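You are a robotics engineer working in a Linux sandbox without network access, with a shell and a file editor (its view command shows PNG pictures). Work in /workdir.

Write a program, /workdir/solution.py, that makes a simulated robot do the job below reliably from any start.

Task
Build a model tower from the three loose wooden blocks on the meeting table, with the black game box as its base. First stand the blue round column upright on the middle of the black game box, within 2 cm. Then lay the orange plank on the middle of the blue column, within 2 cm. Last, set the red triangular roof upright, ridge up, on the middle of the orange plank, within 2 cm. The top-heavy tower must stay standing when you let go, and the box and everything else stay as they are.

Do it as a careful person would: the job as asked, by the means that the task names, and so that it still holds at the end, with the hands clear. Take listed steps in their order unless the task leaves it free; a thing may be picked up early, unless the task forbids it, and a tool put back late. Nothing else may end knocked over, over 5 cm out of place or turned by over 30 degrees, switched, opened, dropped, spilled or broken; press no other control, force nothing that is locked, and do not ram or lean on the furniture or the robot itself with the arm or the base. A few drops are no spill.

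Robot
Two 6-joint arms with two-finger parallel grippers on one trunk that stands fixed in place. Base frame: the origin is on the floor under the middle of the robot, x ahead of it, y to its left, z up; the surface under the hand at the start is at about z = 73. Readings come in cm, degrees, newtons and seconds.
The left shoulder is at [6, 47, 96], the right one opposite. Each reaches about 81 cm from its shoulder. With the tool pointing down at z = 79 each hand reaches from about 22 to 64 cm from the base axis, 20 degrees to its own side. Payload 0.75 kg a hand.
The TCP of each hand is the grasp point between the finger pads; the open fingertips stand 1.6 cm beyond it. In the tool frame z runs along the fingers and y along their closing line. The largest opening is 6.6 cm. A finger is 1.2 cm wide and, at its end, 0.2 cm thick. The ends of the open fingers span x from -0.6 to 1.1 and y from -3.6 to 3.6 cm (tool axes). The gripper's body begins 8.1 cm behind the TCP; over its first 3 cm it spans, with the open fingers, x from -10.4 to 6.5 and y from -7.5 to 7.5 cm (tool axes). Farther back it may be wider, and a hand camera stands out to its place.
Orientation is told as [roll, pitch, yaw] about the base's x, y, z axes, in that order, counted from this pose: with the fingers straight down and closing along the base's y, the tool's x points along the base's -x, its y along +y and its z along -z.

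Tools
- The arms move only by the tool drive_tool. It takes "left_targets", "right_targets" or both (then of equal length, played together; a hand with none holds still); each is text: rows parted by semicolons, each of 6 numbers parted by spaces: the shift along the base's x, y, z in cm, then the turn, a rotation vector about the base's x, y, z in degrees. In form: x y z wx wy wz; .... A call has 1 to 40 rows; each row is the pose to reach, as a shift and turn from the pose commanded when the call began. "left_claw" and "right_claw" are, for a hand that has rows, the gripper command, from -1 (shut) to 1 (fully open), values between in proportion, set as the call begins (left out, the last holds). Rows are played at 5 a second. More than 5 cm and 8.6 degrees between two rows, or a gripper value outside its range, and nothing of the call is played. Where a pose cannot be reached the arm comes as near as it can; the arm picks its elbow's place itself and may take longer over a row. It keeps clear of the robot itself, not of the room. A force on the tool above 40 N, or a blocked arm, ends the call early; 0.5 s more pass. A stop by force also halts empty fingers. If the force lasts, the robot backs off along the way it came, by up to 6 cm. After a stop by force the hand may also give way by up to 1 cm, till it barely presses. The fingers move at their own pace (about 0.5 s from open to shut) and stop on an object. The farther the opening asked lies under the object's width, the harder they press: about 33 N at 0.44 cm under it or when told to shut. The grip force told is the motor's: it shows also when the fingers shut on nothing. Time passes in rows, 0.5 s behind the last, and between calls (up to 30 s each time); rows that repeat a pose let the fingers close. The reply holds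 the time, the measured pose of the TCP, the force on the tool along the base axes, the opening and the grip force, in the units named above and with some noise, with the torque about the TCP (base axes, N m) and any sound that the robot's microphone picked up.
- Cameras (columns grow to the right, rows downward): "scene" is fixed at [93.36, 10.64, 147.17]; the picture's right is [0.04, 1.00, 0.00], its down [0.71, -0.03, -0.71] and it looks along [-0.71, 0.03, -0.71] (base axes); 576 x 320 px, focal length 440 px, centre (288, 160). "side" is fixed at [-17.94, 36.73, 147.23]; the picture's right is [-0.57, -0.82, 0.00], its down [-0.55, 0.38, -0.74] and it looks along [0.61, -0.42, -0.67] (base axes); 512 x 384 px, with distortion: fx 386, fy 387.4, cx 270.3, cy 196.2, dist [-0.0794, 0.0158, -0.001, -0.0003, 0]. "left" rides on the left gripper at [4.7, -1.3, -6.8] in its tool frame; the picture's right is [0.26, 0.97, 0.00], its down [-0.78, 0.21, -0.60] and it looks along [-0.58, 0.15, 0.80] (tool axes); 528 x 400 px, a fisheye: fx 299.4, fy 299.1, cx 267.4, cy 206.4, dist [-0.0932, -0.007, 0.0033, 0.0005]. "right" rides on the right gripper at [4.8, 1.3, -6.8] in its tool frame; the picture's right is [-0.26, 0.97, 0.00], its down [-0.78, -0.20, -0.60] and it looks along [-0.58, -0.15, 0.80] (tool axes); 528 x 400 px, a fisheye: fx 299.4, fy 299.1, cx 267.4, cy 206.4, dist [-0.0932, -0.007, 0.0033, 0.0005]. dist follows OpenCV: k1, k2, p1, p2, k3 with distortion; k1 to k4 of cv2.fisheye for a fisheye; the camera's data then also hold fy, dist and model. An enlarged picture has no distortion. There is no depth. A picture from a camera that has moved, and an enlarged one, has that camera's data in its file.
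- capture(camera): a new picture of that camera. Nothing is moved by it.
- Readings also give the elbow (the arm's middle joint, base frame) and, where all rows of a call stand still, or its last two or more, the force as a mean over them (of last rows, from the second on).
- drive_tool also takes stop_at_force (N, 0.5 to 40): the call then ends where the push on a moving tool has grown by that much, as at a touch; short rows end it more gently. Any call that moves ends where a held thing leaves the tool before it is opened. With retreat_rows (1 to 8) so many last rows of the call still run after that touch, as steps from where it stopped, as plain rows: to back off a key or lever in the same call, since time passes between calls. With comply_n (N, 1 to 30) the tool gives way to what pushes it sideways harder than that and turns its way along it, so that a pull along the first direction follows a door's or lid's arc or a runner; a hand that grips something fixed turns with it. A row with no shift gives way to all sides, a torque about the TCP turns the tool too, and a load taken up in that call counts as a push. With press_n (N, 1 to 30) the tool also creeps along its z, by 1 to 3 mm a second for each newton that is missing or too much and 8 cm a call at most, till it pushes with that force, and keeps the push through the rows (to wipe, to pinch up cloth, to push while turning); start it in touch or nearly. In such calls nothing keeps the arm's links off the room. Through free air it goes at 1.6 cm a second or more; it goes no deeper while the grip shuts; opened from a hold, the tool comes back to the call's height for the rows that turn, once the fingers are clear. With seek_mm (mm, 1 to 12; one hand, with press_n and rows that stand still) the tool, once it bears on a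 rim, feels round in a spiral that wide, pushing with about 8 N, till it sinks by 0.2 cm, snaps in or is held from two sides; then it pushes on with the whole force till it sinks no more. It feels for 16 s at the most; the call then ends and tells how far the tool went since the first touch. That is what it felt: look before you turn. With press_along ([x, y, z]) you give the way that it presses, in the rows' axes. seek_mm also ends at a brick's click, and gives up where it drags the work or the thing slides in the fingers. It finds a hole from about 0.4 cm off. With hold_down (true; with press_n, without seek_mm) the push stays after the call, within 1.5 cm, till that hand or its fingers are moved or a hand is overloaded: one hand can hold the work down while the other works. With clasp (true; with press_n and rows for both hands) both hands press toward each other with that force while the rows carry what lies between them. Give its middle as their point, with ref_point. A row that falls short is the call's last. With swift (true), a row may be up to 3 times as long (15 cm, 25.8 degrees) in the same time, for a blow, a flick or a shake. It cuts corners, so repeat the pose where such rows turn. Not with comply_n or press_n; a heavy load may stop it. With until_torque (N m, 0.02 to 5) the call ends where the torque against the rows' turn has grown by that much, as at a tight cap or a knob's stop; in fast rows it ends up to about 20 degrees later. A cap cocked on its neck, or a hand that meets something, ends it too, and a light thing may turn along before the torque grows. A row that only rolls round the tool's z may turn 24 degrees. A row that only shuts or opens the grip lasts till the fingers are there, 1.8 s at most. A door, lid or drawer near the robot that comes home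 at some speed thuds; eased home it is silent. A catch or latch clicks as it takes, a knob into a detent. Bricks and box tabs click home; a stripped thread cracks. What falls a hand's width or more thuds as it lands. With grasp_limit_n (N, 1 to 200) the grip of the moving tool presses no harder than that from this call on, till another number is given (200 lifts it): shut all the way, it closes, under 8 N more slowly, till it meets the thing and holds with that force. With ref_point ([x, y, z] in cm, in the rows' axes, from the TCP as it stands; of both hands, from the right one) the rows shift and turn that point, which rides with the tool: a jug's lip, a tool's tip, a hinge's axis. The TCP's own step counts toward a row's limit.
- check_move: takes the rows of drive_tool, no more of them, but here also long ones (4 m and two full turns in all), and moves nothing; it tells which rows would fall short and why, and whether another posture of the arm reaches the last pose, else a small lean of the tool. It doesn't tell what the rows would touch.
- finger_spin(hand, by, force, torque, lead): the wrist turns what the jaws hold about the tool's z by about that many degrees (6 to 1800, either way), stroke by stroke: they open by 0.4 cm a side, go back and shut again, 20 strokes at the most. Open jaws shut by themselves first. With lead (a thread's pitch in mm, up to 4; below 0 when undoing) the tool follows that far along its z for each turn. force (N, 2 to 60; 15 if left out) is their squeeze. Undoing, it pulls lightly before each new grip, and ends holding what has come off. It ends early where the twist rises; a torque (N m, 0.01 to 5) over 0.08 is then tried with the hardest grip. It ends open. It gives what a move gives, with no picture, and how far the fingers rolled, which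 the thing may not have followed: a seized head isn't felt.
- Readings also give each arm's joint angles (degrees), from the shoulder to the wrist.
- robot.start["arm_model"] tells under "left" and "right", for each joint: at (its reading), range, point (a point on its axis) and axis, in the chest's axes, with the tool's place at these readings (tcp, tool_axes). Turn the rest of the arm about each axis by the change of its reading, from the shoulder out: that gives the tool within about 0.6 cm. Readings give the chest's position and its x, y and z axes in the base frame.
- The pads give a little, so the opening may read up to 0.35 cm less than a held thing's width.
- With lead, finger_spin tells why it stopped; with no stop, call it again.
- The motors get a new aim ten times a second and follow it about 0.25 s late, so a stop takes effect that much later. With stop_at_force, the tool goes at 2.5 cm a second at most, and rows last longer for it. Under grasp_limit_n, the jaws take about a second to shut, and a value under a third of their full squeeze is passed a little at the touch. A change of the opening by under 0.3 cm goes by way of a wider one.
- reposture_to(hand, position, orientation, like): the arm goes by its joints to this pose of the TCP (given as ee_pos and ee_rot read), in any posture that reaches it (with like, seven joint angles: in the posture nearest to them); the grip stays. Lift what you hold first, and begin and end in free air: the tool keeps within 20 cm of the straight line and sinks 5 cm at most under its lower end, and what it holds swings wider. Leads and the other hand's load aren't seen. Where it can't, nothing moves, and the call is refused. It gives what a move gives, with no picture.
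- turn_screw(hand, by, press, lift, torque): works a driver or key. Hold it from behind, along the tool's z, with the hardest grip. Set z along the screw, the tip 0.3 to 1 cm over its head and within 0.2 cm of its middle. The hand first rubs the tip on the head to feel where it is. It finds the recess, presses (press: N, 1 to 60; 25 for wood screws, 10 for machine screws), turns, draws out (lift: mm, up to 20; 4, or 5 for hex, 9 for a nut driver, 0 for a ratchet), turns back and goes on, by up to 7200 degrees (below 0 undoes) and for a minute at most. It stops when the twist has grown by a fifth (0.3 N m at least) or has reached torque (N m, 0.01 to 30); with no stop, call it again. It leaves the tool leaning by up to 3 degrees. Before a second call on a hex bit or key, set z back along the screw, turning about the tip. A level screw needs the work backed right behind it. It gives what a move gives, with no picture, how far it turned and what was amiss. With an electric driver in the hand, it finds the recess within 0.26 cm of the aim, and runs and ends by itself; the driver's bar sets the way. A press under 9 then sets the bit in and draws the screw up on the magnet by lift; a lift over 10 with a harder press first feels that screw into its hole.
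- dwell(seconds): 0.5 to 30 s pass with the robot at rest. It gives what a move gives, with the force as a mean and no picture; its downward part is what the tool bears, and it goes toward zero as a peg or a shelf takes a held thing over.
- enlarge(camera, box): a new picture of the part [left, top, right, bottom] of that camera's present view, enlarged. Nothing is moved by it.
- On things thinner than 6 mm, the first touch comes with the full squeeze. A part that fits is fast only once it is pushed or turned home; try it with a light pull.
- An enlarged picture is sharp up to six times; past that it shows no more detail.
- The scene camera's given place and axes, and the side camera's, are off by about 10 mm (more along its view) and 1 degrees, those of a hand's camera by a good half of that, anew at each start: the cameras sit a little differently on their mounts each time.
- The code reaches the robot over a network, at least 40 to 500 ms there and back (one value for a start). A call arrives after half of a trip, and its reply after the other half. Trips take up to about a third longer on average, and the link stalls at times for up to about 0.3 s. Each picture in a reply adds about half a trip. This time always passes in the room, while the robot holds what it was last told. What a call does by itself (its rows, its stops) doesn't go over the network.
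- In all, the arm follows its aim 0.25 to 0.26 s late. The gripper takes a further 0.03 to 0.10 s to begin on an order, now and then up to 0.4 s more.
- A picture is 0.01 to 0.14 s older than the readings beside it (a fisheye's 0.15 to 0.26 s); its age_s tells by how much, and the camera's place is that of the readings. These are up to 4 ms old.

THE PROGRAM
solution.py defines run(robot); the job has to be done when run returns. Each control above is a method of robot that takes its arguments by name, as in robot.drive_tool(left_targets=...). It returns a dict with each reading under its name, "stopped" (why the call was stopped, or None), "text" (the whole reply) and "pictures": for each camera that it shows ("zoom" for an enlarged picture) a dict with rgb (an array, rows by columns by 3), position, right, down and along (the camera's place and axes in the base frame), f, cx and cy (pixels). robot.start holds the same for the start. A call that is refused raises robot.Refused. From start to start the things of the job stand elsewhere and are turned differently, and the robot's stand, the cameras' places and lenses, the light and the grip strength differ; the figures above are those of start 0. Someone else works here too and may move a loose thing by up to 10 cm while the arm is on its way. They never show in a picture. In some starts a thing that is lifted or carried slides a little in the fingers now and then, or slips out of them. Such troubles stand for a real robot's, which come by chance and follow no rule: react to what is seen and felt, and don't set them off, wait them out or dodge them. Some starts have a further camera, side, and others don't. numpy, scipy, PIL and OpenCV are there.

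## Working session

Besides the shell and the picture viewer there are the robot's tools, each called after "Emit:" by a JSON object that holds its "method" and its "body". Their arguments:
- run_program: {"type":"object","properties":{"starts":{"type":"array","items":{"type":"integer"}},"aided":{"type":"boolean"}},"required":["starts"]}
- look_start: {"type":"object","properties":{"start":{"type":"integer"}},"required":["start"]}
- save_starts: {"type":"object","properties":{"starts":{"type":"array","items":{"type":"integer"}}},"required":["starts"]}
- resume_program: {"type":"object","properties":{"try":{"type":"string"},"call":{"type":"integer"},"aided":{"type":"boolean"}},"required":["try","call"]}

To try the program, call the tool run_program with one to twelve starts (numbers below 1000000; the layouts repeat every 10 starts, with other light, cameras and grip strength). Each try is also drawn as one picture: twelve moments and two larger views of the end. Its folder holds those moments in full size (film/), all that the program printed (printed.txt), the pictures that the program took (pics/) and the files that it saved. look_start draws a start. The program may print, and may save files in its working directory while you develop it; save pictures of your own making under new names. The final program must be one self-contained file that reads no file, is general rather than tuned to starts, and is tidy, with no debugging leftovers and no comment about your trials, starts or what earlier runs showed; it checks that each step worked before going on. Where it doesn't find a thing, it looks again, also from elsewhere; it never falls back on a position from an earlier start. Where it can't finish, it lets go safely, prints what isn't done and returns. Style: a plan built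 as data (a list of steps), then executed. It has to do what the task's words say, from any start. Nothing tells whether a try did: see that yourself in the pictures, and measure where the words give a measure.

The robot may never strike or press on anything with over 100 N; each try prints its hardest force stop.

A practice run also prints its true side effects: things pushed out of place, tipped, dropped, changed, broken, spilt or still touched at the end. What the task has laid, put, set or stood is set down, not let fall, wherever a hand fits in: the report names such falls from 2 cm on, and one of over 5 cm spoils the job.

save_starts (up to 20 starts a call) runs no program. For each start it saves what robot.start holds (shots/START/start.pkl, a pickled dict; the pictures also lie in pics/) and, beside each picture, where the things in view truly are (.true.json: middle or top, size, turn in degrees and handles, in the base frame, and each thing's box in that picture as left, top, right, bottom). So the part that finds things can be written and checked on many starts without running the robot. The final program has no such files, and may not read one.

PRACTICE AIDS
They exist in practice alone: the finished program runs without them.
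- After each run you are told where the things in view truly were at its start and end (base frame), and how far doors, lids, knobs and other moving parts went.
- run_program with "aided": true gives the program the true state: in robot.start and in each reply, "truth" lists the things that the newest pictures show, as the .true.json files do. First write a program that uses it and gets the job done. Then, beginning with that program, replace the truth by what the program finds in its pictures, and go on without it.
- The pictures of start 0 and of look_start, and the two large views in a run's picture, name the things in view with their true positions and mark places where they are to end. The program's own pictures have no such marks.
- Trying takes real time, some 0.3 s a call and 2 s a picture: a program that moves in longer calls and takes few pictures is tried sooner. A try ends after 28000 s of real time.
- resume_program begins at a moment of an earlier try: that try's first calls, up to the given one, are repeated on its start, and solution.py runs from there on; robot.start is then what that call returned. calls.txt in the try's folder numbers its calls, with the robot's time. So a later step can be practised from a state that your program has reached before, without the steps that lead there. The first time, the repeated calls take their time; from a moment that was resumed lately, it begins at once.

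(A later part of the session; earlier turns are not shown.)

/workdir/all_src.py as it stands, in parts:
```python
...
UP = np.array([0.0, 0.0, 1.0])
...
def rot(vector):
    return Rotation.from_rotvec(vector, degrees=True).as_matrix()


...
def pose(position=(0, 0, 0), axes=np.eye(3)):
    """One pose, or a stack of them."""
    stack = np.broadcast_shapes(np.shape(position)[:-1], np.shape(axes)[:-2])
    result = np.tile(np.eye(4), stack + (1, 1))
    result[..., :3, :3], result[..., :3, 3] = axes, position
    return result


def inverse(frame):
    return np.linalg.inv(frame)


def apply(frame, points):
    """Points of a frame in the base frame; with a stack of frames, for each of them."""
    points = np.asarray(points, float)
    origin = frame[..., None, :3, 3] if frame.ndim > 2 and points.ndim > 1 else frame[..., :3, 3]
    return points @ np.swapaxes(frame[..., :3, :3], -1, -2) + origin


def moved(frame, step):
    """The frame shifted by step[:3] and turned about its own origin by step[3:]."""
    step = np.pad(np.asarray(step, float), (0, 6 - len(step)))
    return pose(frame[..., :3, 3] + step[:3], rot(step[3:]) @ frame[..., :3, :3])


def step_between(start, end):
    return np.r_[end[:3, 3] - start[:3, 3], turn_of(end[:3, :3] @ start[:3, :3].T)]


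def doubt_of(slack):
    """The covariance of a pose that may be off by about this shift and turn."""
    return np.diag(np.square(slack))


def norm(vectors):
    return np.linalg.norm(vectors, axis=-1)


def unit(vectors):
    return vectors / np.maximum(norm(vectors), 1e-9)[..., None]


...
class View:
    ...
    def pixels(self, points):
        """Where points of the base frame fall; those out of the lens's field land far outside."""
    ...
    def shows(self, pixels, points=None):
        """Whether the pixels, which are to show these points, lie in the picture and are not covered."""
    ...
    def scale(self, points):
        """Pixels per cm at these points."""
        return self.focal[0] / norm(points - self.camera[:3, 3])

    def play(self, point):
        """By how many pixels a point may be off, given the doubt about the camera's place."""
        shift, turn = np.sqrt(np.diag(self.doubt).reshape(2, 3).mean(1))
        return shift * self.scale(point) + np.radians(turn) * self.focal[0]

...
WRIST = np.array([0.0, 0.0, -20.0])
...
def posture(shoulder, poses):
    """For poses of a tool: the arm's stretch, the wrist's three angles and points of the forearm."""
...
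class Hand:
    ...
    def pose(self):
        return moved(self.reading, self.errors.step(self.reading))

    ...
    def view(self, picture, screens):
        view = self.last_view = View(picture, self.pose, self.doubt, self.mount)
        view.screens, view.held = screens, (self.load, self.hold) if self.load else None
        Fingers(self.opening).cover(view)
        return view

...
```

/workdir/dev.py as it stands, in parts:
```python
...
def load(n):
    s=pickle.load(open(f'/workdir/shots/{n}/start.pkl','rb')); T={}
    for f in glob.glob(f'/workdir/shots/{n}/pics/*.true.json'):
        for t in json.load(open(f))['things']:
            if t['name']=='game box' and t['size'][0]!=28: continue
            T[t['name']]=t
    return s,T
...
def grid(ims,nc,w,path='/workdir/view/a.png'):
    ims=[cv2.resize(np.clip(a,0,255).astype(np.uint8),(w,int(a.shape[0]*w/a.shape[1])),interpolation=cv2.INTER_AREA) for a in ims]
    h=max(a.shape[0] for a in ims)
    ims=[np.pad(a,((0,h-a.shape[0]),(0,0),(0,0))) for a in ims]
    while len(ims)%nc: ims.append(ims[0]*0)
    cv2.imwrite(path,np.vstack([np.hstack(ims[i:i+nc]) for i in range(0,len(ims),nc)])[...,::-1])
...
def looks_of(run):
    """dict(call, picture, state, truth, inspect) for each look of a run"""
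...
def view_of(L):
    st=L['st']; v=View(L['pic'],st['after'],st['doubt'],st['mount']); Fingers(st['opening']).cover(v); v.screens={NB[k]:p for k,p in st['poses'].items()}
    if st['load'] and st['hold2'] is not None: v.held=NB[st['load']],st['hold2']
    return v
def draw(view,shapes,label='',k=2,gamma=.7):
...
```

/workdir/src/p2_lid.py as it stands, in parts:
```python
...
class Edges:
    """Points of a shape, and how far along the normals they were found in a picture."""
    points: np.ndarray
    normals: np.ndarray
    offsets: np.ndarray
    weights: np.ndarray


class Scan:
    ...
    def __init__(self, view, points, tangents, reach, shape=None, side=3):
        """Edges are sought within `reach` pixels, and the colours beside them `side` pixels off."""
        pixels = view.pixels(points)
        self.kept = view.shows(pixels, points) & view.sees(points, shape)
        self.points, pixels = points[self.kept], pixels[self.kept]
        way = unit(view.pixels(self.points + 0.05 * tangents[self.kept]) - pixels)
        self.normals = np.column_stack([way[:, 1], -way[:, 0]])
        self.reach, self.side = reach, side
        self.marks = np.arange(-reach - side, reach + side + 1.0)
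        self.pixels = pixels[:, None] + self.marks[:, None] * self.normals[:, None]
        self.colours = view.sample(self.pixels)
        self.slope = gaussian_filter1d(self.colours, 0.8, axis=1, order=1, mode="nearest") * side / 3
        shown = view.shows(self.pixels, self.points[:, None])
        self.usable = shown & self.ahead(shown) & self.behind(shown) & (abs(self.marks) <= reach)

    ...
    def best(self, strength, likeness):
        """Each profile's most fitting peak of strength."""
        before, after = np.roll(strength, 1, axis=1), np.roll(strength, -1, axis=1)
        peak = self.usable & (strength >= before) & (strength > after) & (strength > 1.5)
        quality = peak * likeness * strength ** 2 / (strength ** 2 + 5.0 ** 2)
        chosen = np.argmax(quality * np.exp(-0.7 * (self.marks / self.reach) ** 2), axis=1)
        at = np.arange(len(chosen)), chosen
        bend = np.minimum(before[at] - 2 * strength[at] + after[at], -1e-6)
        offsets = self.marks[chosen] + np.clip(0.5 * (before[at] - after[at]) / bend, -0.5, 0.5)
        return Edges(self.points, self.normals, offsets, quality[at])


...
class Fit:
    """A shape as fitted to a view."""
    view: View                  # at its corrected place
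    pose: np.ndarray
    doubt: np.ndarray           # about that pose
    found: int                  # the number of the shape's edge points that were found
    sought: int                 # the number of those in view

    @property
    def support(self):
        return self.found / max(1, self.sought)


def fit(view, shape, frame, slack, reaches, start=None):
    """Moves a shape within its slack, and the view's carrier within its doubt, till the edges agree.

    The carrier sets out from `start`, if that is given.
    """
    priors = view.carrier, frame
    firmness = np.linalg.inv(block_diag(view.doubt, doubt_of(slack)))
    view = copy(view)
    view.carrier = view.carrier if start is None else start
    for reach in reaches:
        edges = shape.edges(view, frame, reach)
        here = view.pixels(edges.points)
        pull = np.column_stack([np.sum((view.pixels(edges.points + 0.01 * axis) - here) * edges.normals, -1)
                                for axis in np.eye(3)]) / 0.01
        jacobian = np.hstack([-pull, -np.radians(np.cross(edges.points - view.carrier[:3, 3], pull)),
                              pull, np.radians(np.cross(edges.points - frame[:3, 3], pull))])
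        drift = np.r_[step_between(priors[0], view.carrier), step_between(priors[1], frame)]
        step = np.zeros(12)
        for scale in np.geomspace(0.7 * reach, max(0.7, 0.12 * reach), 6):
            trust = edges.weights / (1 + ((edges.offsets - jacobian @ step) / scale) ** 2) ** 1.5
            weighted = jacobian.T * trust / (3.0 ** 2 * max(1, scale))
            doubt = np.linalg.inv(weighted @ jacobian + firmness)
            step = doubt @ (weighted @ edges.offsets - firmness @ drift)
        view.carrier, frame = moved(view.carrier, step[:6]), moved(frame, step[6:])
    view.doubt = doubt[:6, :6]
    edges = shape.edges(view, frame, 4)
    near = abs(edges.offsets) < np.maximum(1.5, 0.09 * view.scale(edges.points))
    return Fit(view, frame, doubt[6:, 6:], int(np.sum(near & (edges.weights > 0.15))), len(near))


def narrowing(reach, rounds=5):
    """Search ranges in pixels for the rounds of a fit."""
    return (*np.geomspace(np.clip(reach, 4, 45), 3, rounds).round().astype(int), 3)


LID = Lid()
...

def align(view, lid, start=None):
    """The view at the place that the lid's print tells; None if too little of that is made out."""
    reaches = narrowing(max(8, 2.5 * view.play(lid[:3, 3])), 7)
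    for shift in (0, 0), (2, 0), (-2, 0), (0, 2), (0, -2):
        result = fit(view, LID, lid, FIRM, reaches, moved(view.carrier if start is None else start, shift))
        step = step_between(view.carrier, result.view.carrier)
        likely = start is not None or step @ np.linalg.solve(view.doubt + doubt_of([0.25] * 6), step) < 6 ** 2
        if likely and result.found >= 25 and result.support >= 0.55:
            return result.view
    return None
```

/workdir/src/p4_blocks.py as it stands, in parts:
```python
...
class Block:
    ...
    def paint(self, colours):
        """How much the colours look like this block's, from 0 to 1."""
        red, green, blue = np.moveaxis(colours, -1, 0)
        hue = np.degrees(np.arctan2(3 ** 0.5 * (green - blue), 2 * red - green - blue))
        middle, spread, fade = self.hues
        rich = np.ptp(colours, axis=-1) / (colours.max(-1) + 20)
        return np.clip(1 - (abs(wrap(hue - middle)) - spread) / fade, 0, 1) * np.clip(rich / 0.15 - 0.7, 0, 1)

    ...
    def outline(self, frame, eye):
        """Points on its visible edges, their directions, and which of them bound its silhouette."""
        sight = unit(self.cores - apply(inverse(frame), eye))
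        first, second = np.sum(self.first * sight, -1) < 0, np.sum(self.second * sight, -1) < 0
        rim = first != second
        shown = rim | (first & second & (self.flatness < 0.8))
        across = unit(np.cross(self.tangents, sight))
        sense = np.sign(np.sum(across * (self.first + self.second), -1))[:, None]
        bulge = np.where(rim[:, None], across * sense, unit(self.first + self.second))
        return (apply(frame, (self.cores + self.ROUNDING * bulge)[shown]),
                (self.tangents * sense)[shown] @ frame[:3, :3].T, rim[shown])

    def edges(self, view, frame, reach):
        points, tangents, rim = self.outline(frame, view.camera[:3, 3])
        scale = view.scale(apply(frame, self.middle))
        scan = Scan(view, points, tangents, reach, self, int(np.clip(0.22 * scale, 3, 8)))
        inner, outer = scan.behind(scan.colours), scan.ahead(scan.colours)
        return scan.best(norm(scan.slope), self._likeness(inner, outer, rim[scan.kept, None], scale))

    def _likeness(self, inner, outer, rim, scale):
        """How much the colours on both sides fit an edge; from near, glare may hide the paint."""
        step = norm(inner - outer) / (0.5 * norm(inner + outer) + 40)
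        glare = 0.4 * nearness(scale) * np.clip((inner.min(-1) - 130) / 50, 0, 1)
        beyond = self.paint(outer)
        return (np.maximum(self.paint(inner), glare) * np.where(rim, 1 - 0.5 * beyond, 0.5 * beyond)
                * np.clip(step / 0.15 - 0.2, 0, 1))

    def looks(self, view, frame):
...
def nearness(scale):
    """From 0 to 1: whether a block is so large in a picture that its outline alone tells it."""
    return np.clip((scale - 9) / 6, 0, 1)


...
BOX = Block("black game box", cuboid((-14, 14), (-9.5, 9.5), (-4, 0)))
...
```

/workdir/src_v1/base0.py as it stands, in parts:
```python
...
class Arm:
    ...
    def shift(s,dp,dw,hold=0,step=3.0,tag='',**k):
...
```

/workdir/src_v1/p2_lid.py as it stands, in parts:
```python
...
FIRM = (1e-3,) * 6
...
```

View /workdir/view/a.png

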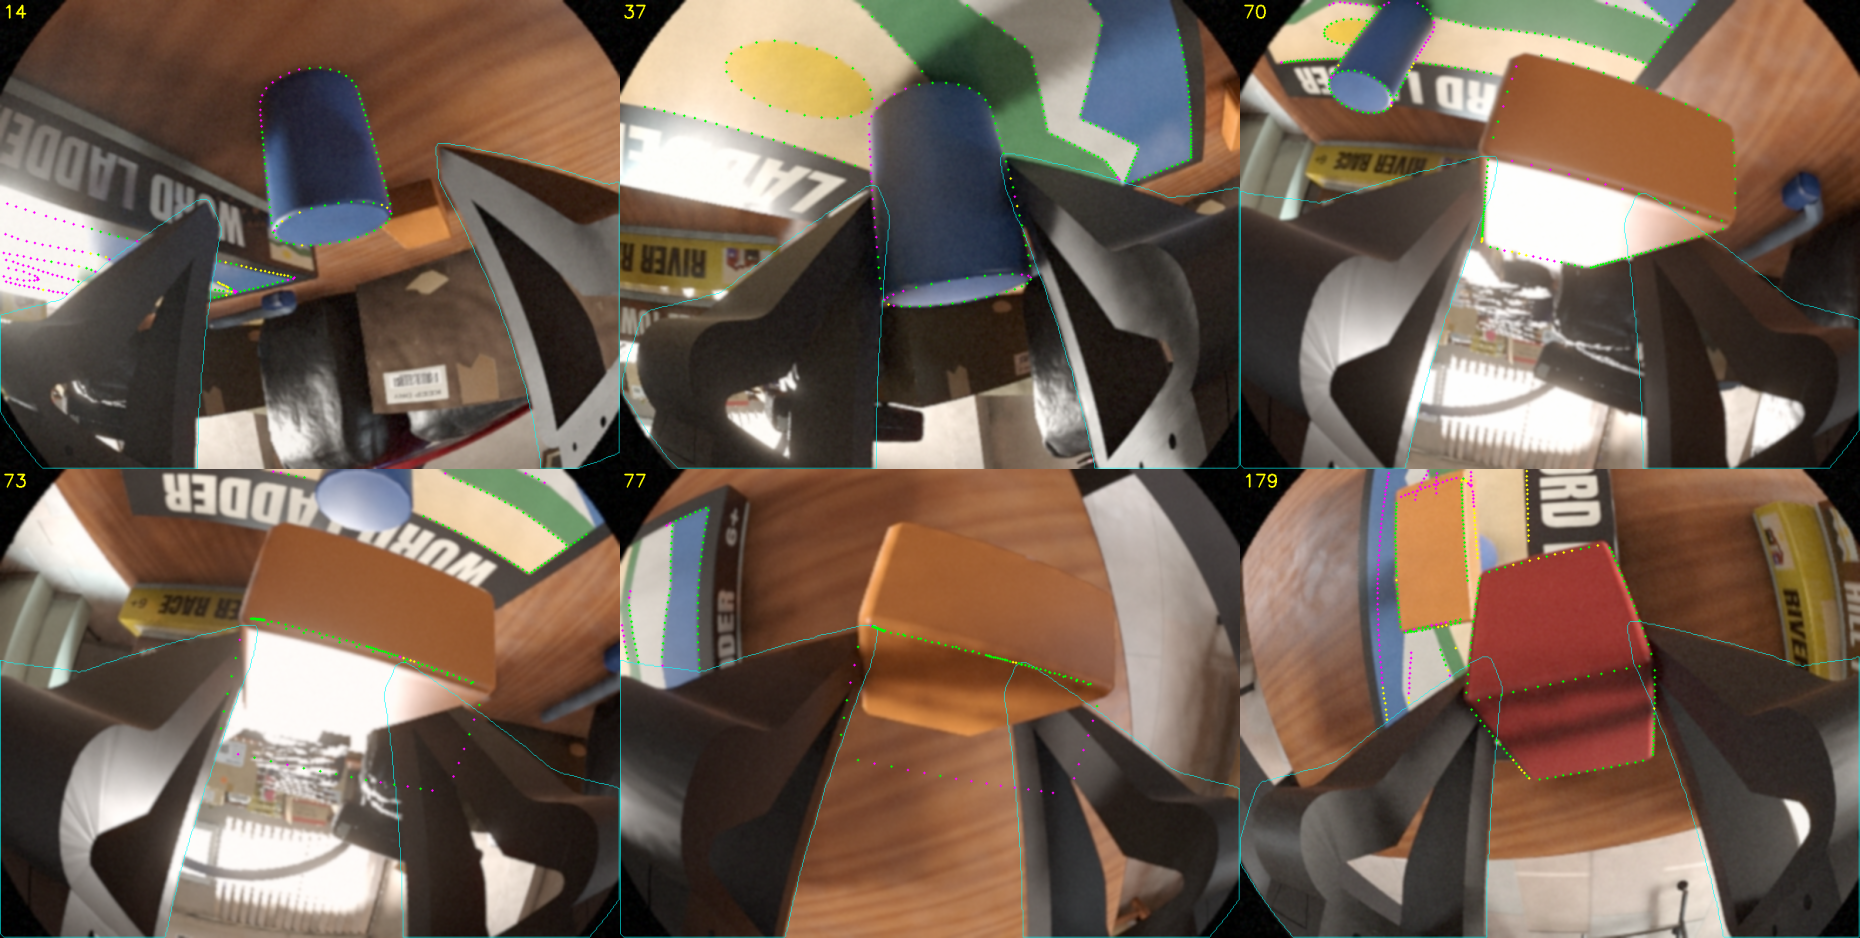

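```bash
cd /workdir && python - <<'E'
def sub(path, old, new, count=1):
    s=open(path).read(); assert s.count(old)==1,(path,old,s.count(old)); open(path,'w').write(s.replace(old,new))
p='src/p2_lid.py'
sub(p,'''    weights: np.ndarray

''','''    weights: np.ndarray         # from 0 to 1: how surely each was found
    shares: np.ndarray          # from 0 to 1: how much each counts; little if foreshortened or in glare

''')
sub(p,'''        way = unit(view.pixels(self.points + 0.05 * tangents[self.kept]) - pixels)
        self.normals = np.column_stack([way[:, 1], -way[:, 0]])
''','''        way = (view.pixels(self.points + 0.05 * tangents[self.kept]) - pixels) / 0.05
        self.normals = unit(np.column_stack([way[:, 1], -way[:, 0]]))
''')
sub(p,'''        shown = view.shows(self.pixels, self.points[:, None])
''','''        dazzle = np.clip((self.colours[:, reach:-reach].min((1, 2)) - 170) / 50, 0, 0.9)
        self.shares = np.minimum(1, 1.2 * norm(way) / view.scale(self.points)) * (1 - dazzle)
        shown = view.shows(self.pixels, self.points[:, None])
''')
sub(p,"Edges(self.points, self.normals, offsets, quality[at])","Edges(self.points, self.normals, offsets, quality[at], self.shares)")
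sub(p,'''    found: int                  # the number of the shape's edge points that were found
    sought: int                 # the number of those in view
''','''    found: float                # how many of the shape's edge points were found
    sought: float               # how many are in view
''')
sub(p,"trust = edges.weights / (1","trust = edges.weights * np.maximum(edges.shares, 0.5) / (1")
sub(p,"int(np.sum(near & (edges.weights > 0.15))), len(near))","edges.shares[near & (edges.weights > 0.15)].sum(), edges.shares.sum())")
p='src/p4_blocks.py'
sub(p,'''        first, second = np.sum(self.first * sight, -1) < 0, np.sum(self.second * sight, -1) < 0
        rim = first != second
        shown = rim | (first & second & (self.flatness < 0.8))
''','''        first, second = -np.sum(self.first * sight, -1), -np.sum(self.second * sight, -1)
        rim = (first > 0) != (second > 0)
        shown = rim | ((np.minimum(first, second) > 0.08) & (self.flatness < 0.8))
''')
sub(p,'''        glare = 0.4 * nearness(scale) * np.clip((inner.min(-1) - 130) / 50, 0, 1)
        beyond = self.paint(outer)
        return (np.maximum(self.paint(inner), glare) * np.where(rim, 1 - 0.5 * beyond, 0.5 * beyond)
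                * np.clip(step / 0.15 - 0.2, 0, 1))
''','''        paints = self.paint(np.array([inner, outer]))
        glares = 0.4 * nearness(scale) * np.clip((np.min([inner, outer], -1) - 130) / 50, 0, 1)
        within, beyond = np.maximum(paints, glares)
        return within * np.where(rim, 1 - 0.5 * paints[1], 0.5 * beyond) * np.clip(step / 0.15 - 0.2, 0, 1)
''')
E
cat > t_b.py <<'E'
from dev import *
ims=[]
for L in looks_of('006_start1'):
    if L['call'] not in (179,184): continue
    st=L['st']; v=view_of(L); lid=v.screens[BOX]
    print(v.play(lid[:3,3]), np.sqrt(np.diag(v.doubt)))
    ims.append(draw(v,[(LID,lid)],'prior'))
    for sh in (0,0),(2,0),(-2,0),(0,2),(0,-2):
        r=fit(v,LID,lid,FIRM,narrowing(45,7),moved(v.carrier,sh)); print(sh,r.found,r.sought,step_between(v.carrier,r.view.carrier))
        if sh==(0,0): ims.append(draw(r.view,[(LID,lid)],'fit'))
grid(ims,2,900)
E
OMP_NUM_THREADS=1 python t_b.py
```

```text
13.017476822273334 [0.49 0.49 0.42 1.38 1.38 1.41]
(0, 0) 35.598822989155046 102.40462113565752 [-0.07 -0.17 -0.19 -0.79 -0.28  0.62]
(2, 0) 35.59883039145155 102.40465617078539 [-0.07 -0.17 -0.19 -0.79 -0.28  0.62]
(-2, 0) 35.598823756752694 102.4046248360979 [-0.07 -0.17 -0.19 -0.79 -0.28  0.62]
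(0, 2) 35.598823761608614 102.40462484921835 [-0.07 -0.17 -0.19 -0.79 -0.28  0.62]
(0, -2) 35.59882273507001 102.40461982827475 [-0.07 -0.17 -0.19 -0.79 -0.28  0.62]
12.441593226377096 [0.49 0.49 0.34 1.2  1.35 1.47]
(0, 0) 45.52951872981938 106.74793792054861 [-0.01 -0.06 -0.04 -0.36 -0.08  0.13]
(2, 0) 45.529998529287084 106.75859231161186 [-0.01 -0.06 -0.04 -0.36 -0.08  0.13]
(-2, 0) 45.52999850574716 106.75859048123156 [-0.01 -0.06 -0.04 -0.36 -0.08  0.13]
(0, 2) 45.52977225435521 106.75035977776668 [-0.01 -0.06 -0.04 -0.36 -0.08  0.13]
(0, -2) 45.52954962012629 106.7481566072152 [-0.01 -0.06 -0.04 -0.36 -0.08  0.13]
```

View /workdir/view/a.png

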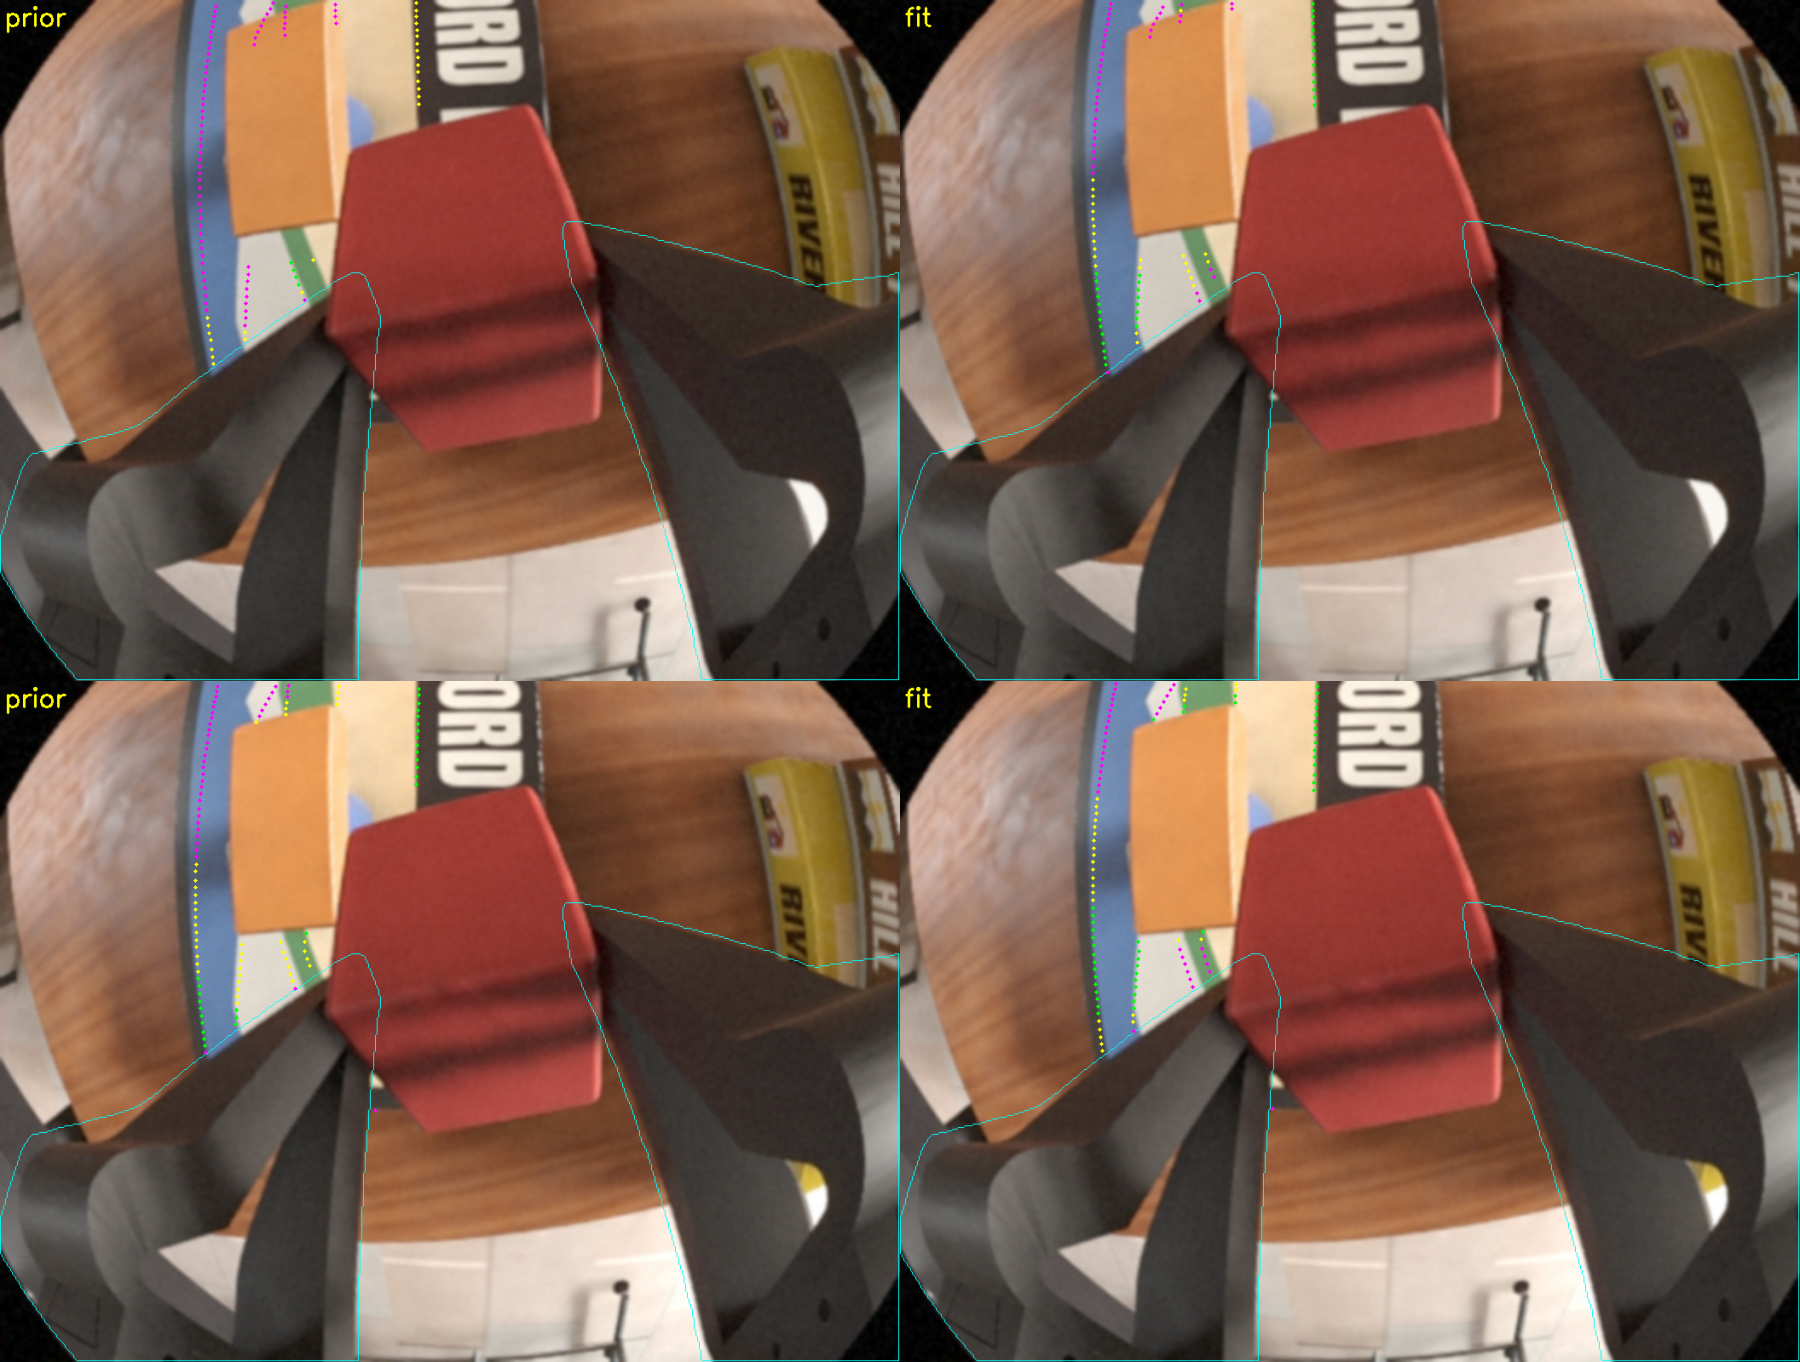

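```bash
cd /workdir && python - <<'E'
p='src/p2_lid.py'
s=open(p).read()
a=s.index('def align(')
s=s[:a]+'''def align(view, lid, start=None):
    """The view at the place that the lid's print tells; None if too little of that is made out."""
    loose, fits = copy(view), []
    for loose.doubt in (view.doubt, 16 * view.doubt):
        rough = fit(loose, LID, lid, FIRM, narrowing(max(8, 2.5 * loose.play(lid[:3, 3])), 7), start)
        fits.append(fit(view, LID, lid, FIRM, narrowing(4, 2), rough.view.carrier))
    best = max(fits, key=lambda result: result.found)
    step = step_between(view.carrier, best.view.carrier)
    likely = start is not None or step @ np.linalg.solve(view.doubt + doubt_of([0.25] * 6), step) < 6 ** 2
    return best.view if likely and best.found >= 25 and best.support >= 0.55 else None


'''
open(p,'w').write(s)
E
cat > t_err.py <<'E'
from dev import *
for run in sys.argv[1:]:
    print(run); box=None; rows=[]
    for L in looks_of(run):
        for t in L['truth'] or []:
            if t['name']=='game box' and t['size'][0]==28: box=pose([*t['centre'][:2],77],rot([0,0,t['yaw']]))
        st=L['st']; v=view_of(L); lid=v.screens[BOX]
        if box is None or len(LID.edges(v,lid,3).points)<90: continue
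        v.doubt=doubt_of((1,1,1,3,3,3)); a=align(v,lid)
        if a is None: print(L['call'],'fail'); continue
        true=box@inverse(lid)@a.carrier; rd=st['reading']; e=step_between(rd,true)
        sh=np.array([6,47*(1 if st['side']=='left' else -1),96]); rad=unit((apply(rd,WRIST)-sh)*[1,1,0]); F=np.array([rad,np.cross(UP,rad),UP])
        stc,an,_=posture(sh,rd); roll=e[3:]@rd[:3,2]
        rows.append((st['side'],f"{L['call']:4d} {st['side'][0]} d {stc:.0f} q {np.round(an)} shift(arm) {F@e[:3]} roll {roll:.1f} tilt(arm) {F@(e[3:]-roll*rd[:3,2])} tilt(tool) {(e[3:]@rd[:3,:3])[:2]} sd {np.sqrt(np.diag(a.doubt))[3:].max():.1f}"))
    for r in sorted(rows,key=lambda r:r[0]): print(r[1])
E
OMP_NUM_THREADS=1 python t_err.py 006_start0 006_start1
```

```text
006_start0
68 fail
   4 l d 37 q [-30.  44.  84.] shift(arm) [-0.39 -0.38 -0.45] roll 4.4 tilt(arm) [1.99 0.07 0.33] tilt(tool) [-0.9  1.8] sd 0.7
  13 l d 37 q [-38.  34.  84.] shift(arm) [-0.4  -0.55 -0.4 ] roll 4.8 tilt(arm) [1.64 0.29 0.26] tilt(tool) [-0.8   1.48] sd 0.8
  18 l d 38 q [-42.  31.  87.] shift(arm) [-0.4  -0.42 -0.35] roll 5.2 tilt(arm) [1.4  0.54 0.13] tilt(tool) [-0.47  1.43] sd 1.2
  21 l d 38 q [-42.  31.  87.] shift(arm) [-0.37 -0.43 -0.35] roll 5.2 tilt(arm) [1.28 0.63 0.08] tilt(tool) [-0.31  1.39] sd 1.5
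  24 l d 53 q [-12.  51.  24.] shift(arm) [ 0.27 -0.62 -0.06] roll 4.0 tilt(arm) [ 1.8  -1.16  0.87] tilt(tool) [-2.24 -0.58] sd 0.9
  32 l d 53 q [-13.  48.  27.] shift(arm) [ 0.3  -0.72 -0.16] roll 4.2 tilt(arm) [ 1.91 -0.96  0.84] tilt(tool) [-2.28 -0.28] sd 0.7
  38 l d 53 q [-13.  47.  27.] shift(arm) [ 0.29 -0.72 -0.18] roll 4.2 tilt(arm) [ 1.86 -0.86  0.79] tilt(tool) [-2.19 -0.21] sd 0.6
  44 l d 50 q [-13.  52.  28.] shift(arm) [ 0.29 -0.51 -0.11] roll 4.9 tilt(arm) [ 1.76 -0.7   0.68] tilt(tool) [-2.01 -0.03] sd 0.6
  47 l d 57 q [-23.  86. 107.] shift(arm) [ 0.   -0.36 -0.75] roll 3.0 tilt(arm) [ 3.41 -0.22 -0.56] tilt(tool) [0.71 3.39] sd 1.0
  56 l d 55 q [-24.  76. 117.] shift(arm) [-0.04 -0.3  -0.68] roll 3.6 tilt(arm) [ 3.4   0.06 -0.58] tilt(tool) [1.29 3.2 ] sd 1.4
  63 l d 55 q [-26.  72. 118.] shift(arm) [-0.16 -0.07 -0.45] roll 4.1 tilt(arm) [ 4.63 -0.05 -0.68] tilt(tool) [1.53 4.42] sd 2.2
  71 l d 50 q [-12.  47.  18.] shift(arm) [ 0.36 -0.72  0.01] roll 5.0 tilt(arm) [ 1.38 -0.82  0.74] tilt(tool) [-1.67 -0.57] sd 0.7
  81 l d 54 q [-14.  56.  28.] shift(arm) [ 0.28 -0.54 -0.16] roll 4.7 tilt(arm) [ 1.63 -0.81  0.68] tilt(tool) [-1.94 -0.17] sd 1.0
  87 l d 54 q [-15.  53.  29.] shift(arm) [ 0.29 -0.6  -0.16] roll 3.8 tilt(arm) [ 1.89 -0.95  0.83] tilt(tool) [-2.26 -0.22] sd 0.9
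  92 l d 52 q [-16.  60.  30.] shift(arm) [ 0.24 -0.46 -0.14] roll 3.5 tilt(arm) [ 2.27 -0.84  0.87] tilt(tool) [-2.57  0.11] sd 0.8
  96 r d 50 q [ 8. 86. 14.] shift(arm) [-0.15 -0.74 -0.24] roll -3.5 tilt(arm) [-4.05  1.93  1.85] tilt(tool) [4.78 0.81] sd 1.4
 121 r d 50 q [ 10.  53. 152.] shift(arm) [-0.27 -0.41 -0.45] roll -5.4 tilt(arm) [-0.95  1.44 -0.1 ] tilt(tool) [-0.35 -1.69] sd 1.2
 124 r d 56 q [ 12.  63. 151.] shift(arm) [ 0.01 -0.26 -0.53] roll -4.6 tilt(arm) [-1.75  2.02 -0.24] tilt(tool) [-0.74 -2.58] sd 1.0
 131 r d 54 q [ 17.  54. 144.] shift(arm) [-0.1   0.03 -0.66] roll -5.2 tilt(arm) [-1.5   2.27 -0.  ] tilt(tool) [-0.26 -2.71] sd 0.9
 135 r d 54 q [ 17.  53. 144.] shift(arm) [-0.06  0.05 -0.65] roll -5.3 tilt(arm) [-1.38  2.35  0.05] tilt(tool) [-0.11 -2.72] sd 0.9
 142 r d 56 q [ 13.  67. 148.] shift(arm) [-0.01 -0.05 -0.53] roll -4.6 tilt(arm) [-2.52  2.17 -0.35] tilt(tool) [-1.27 -3.1 ] sd 0.9
006_start1
  70 l d 54 q [-4. 29.  8.] shift(arm) [-0.03 -0.16  0.47] roll -2.7 tilt(arm) [ 0.01 -0.64  0.04] tilt(tool) [-0.08 -0.64] sd 1.2
  95 l d 54 q [-22.  84. -66.] shift(arm) [ 0.06 -0.32  0.03] roll -2.0 tilt(arm) [-1.13 -1.05  0.65] tilt(tool) [1.51 0.72] sd 1.7
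   4 r d 50 q [-36.  32.  60.] shift(arm) [-0.29 -1.16 -0.07] roll 0.1 tilt(arm) [-1.96  2.34 -2.24] tilt(tool) [3.69 0.85] sd 1.0
  14 r d 53 q [-36.  29.  59.] shift(arm) [-0.55 -1.09 -0.14] roll -0.4 tilt(arm) [-1.45  1.73 -1.64] tilt(tool) [2.71 0.7 ] sd 2.0
  25 r d 51 q [-29.  36.  50.] shift(arm) [ 0.   -1.01 -0.21] roll 0.3 tilt(arm) [-2.07  2.98 -2.22] tilt(tool) [3.95 1.58] sd 0.8
  33 r d 50 q [-37.  30.  58.] shift(arm) [ 0.12 -1.05 -0.13] roll 0.1 tilt(arm) [-2.03  2.62 -2.36] tilt(tool) [3.88 1.22] sd 0.6
  37 r d 50 q [-39.  27.  61.] shift(arm) [ 0.13 -1.05 -0.15] roll 0.1 tilt(arm) [-2.03  2.56 -2.35] tilt(tool) [3.86 1.15] sd 0.6
  43 r d 45 q [-38.  30.  62.] shift(arm) [ 0.05 -1.2  -0.07] roll 0.1 tilt(arm) [-2.32  2.52 -2.4 ] tilt(tool) [4.1  0.81] sd 0.5
 105 r d 47 q [-24.  38.  56.] shift(arm) [ 0.5  -2.53 -0.63] roll 0.3 tilt(arm) [-2.51  3.3  -1.96] tilt(tool) [4.49 0.92] sd 1.0
 115 r d 50 q [-20.  37.  52.] shift(arm) [-0.71 -0.99 -0.04] roll 0.1 tilt(arm) [-2.    3.2  -1.46] tilt(tool) [3.84 1.27] sd 1.7
 121 r d 51 q [-22.  35.  53.] shift(arm) [-0.56 -0.91  0.08] roll 0.4 tilt(arm) [-1.57  3.   -1.29] tilt(tool) [3.34 1.39] sd 2.1
 128 r d 54 q [ 11.  54. -20.] shift(arm) [-0.41 -0.38 -0.2 ] roll 0.8 tilt(arm) [-2.85  3.77 -0.52] tilt(tool) [1.86 4.38] sd 1.4
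 147 r d 52 q [ 6. 52. -9.] shift(arm) [-0.31 -0.58 -0.41] roll 0.8 tilt(arm) [-2.27  4.18 -0.57] tilt(tool) [1.89 4.4 ] sd 1.0
 150 r d 47 q [ 6. 80.  7.] shift(arm) [-0.46 -1.26  0.39] roll 2.1 tilt(arm) [-2.91  4.17  1.45] tilt(tool) [3.79 3.68] sd 1.6
 179 r d 52 q [ 10.  54. 151.] shift(arm) [-0.59 -0.59 -0.7 ] roll 1.5 tilt(arm) [-0.89  3.09  0.12] tilt(tool) [ 0.51 -3.18] sd 1.7
 184 r d 54 q [ 10.  58. 148.] shift(arm) [-0.56 -0.64 -0.7 ] roll 1.8 tilt(arm) [-1.02  3.19  0.14] tilt(tool) [ 0.62 -3.29] sd 1.7
 187 r d 56 q [  7.  62. 158.] shift(arm) [-0.48 -0.74 -0.52] roll 1.4 tilt(arm) [-1.36  3.59 -0.13] tilt(tool) [-0.08 -3.84] sd 1.1
 193 r d 55 q [ 10.  51. 154.] shift(arm) [-0.39 -0.49 -0.58] roll 0.8 tilt(arm) [-1.23  3.8   0.02] tilt(tool) [ 0.22 -3.99] sd 0.9
 199 r d 54 q [ 12.  48. 153.] shift(arm) [-0.37 -0.4  -0.61] roll 0.7 tilt(arm) [-1.18  3.82  0.1 ] tilt(tool) [ 0.32 -3.99] sd 0.8
 204 r d 55 q [  8.  61. 156.] shift(arm) [-0.42 -0.61 -0.52] roll 1.2 tilt(arm) [-1.72  3.66 -0.2 ] tilt(tool) [-0.3  -4.04] sd 0.9
```

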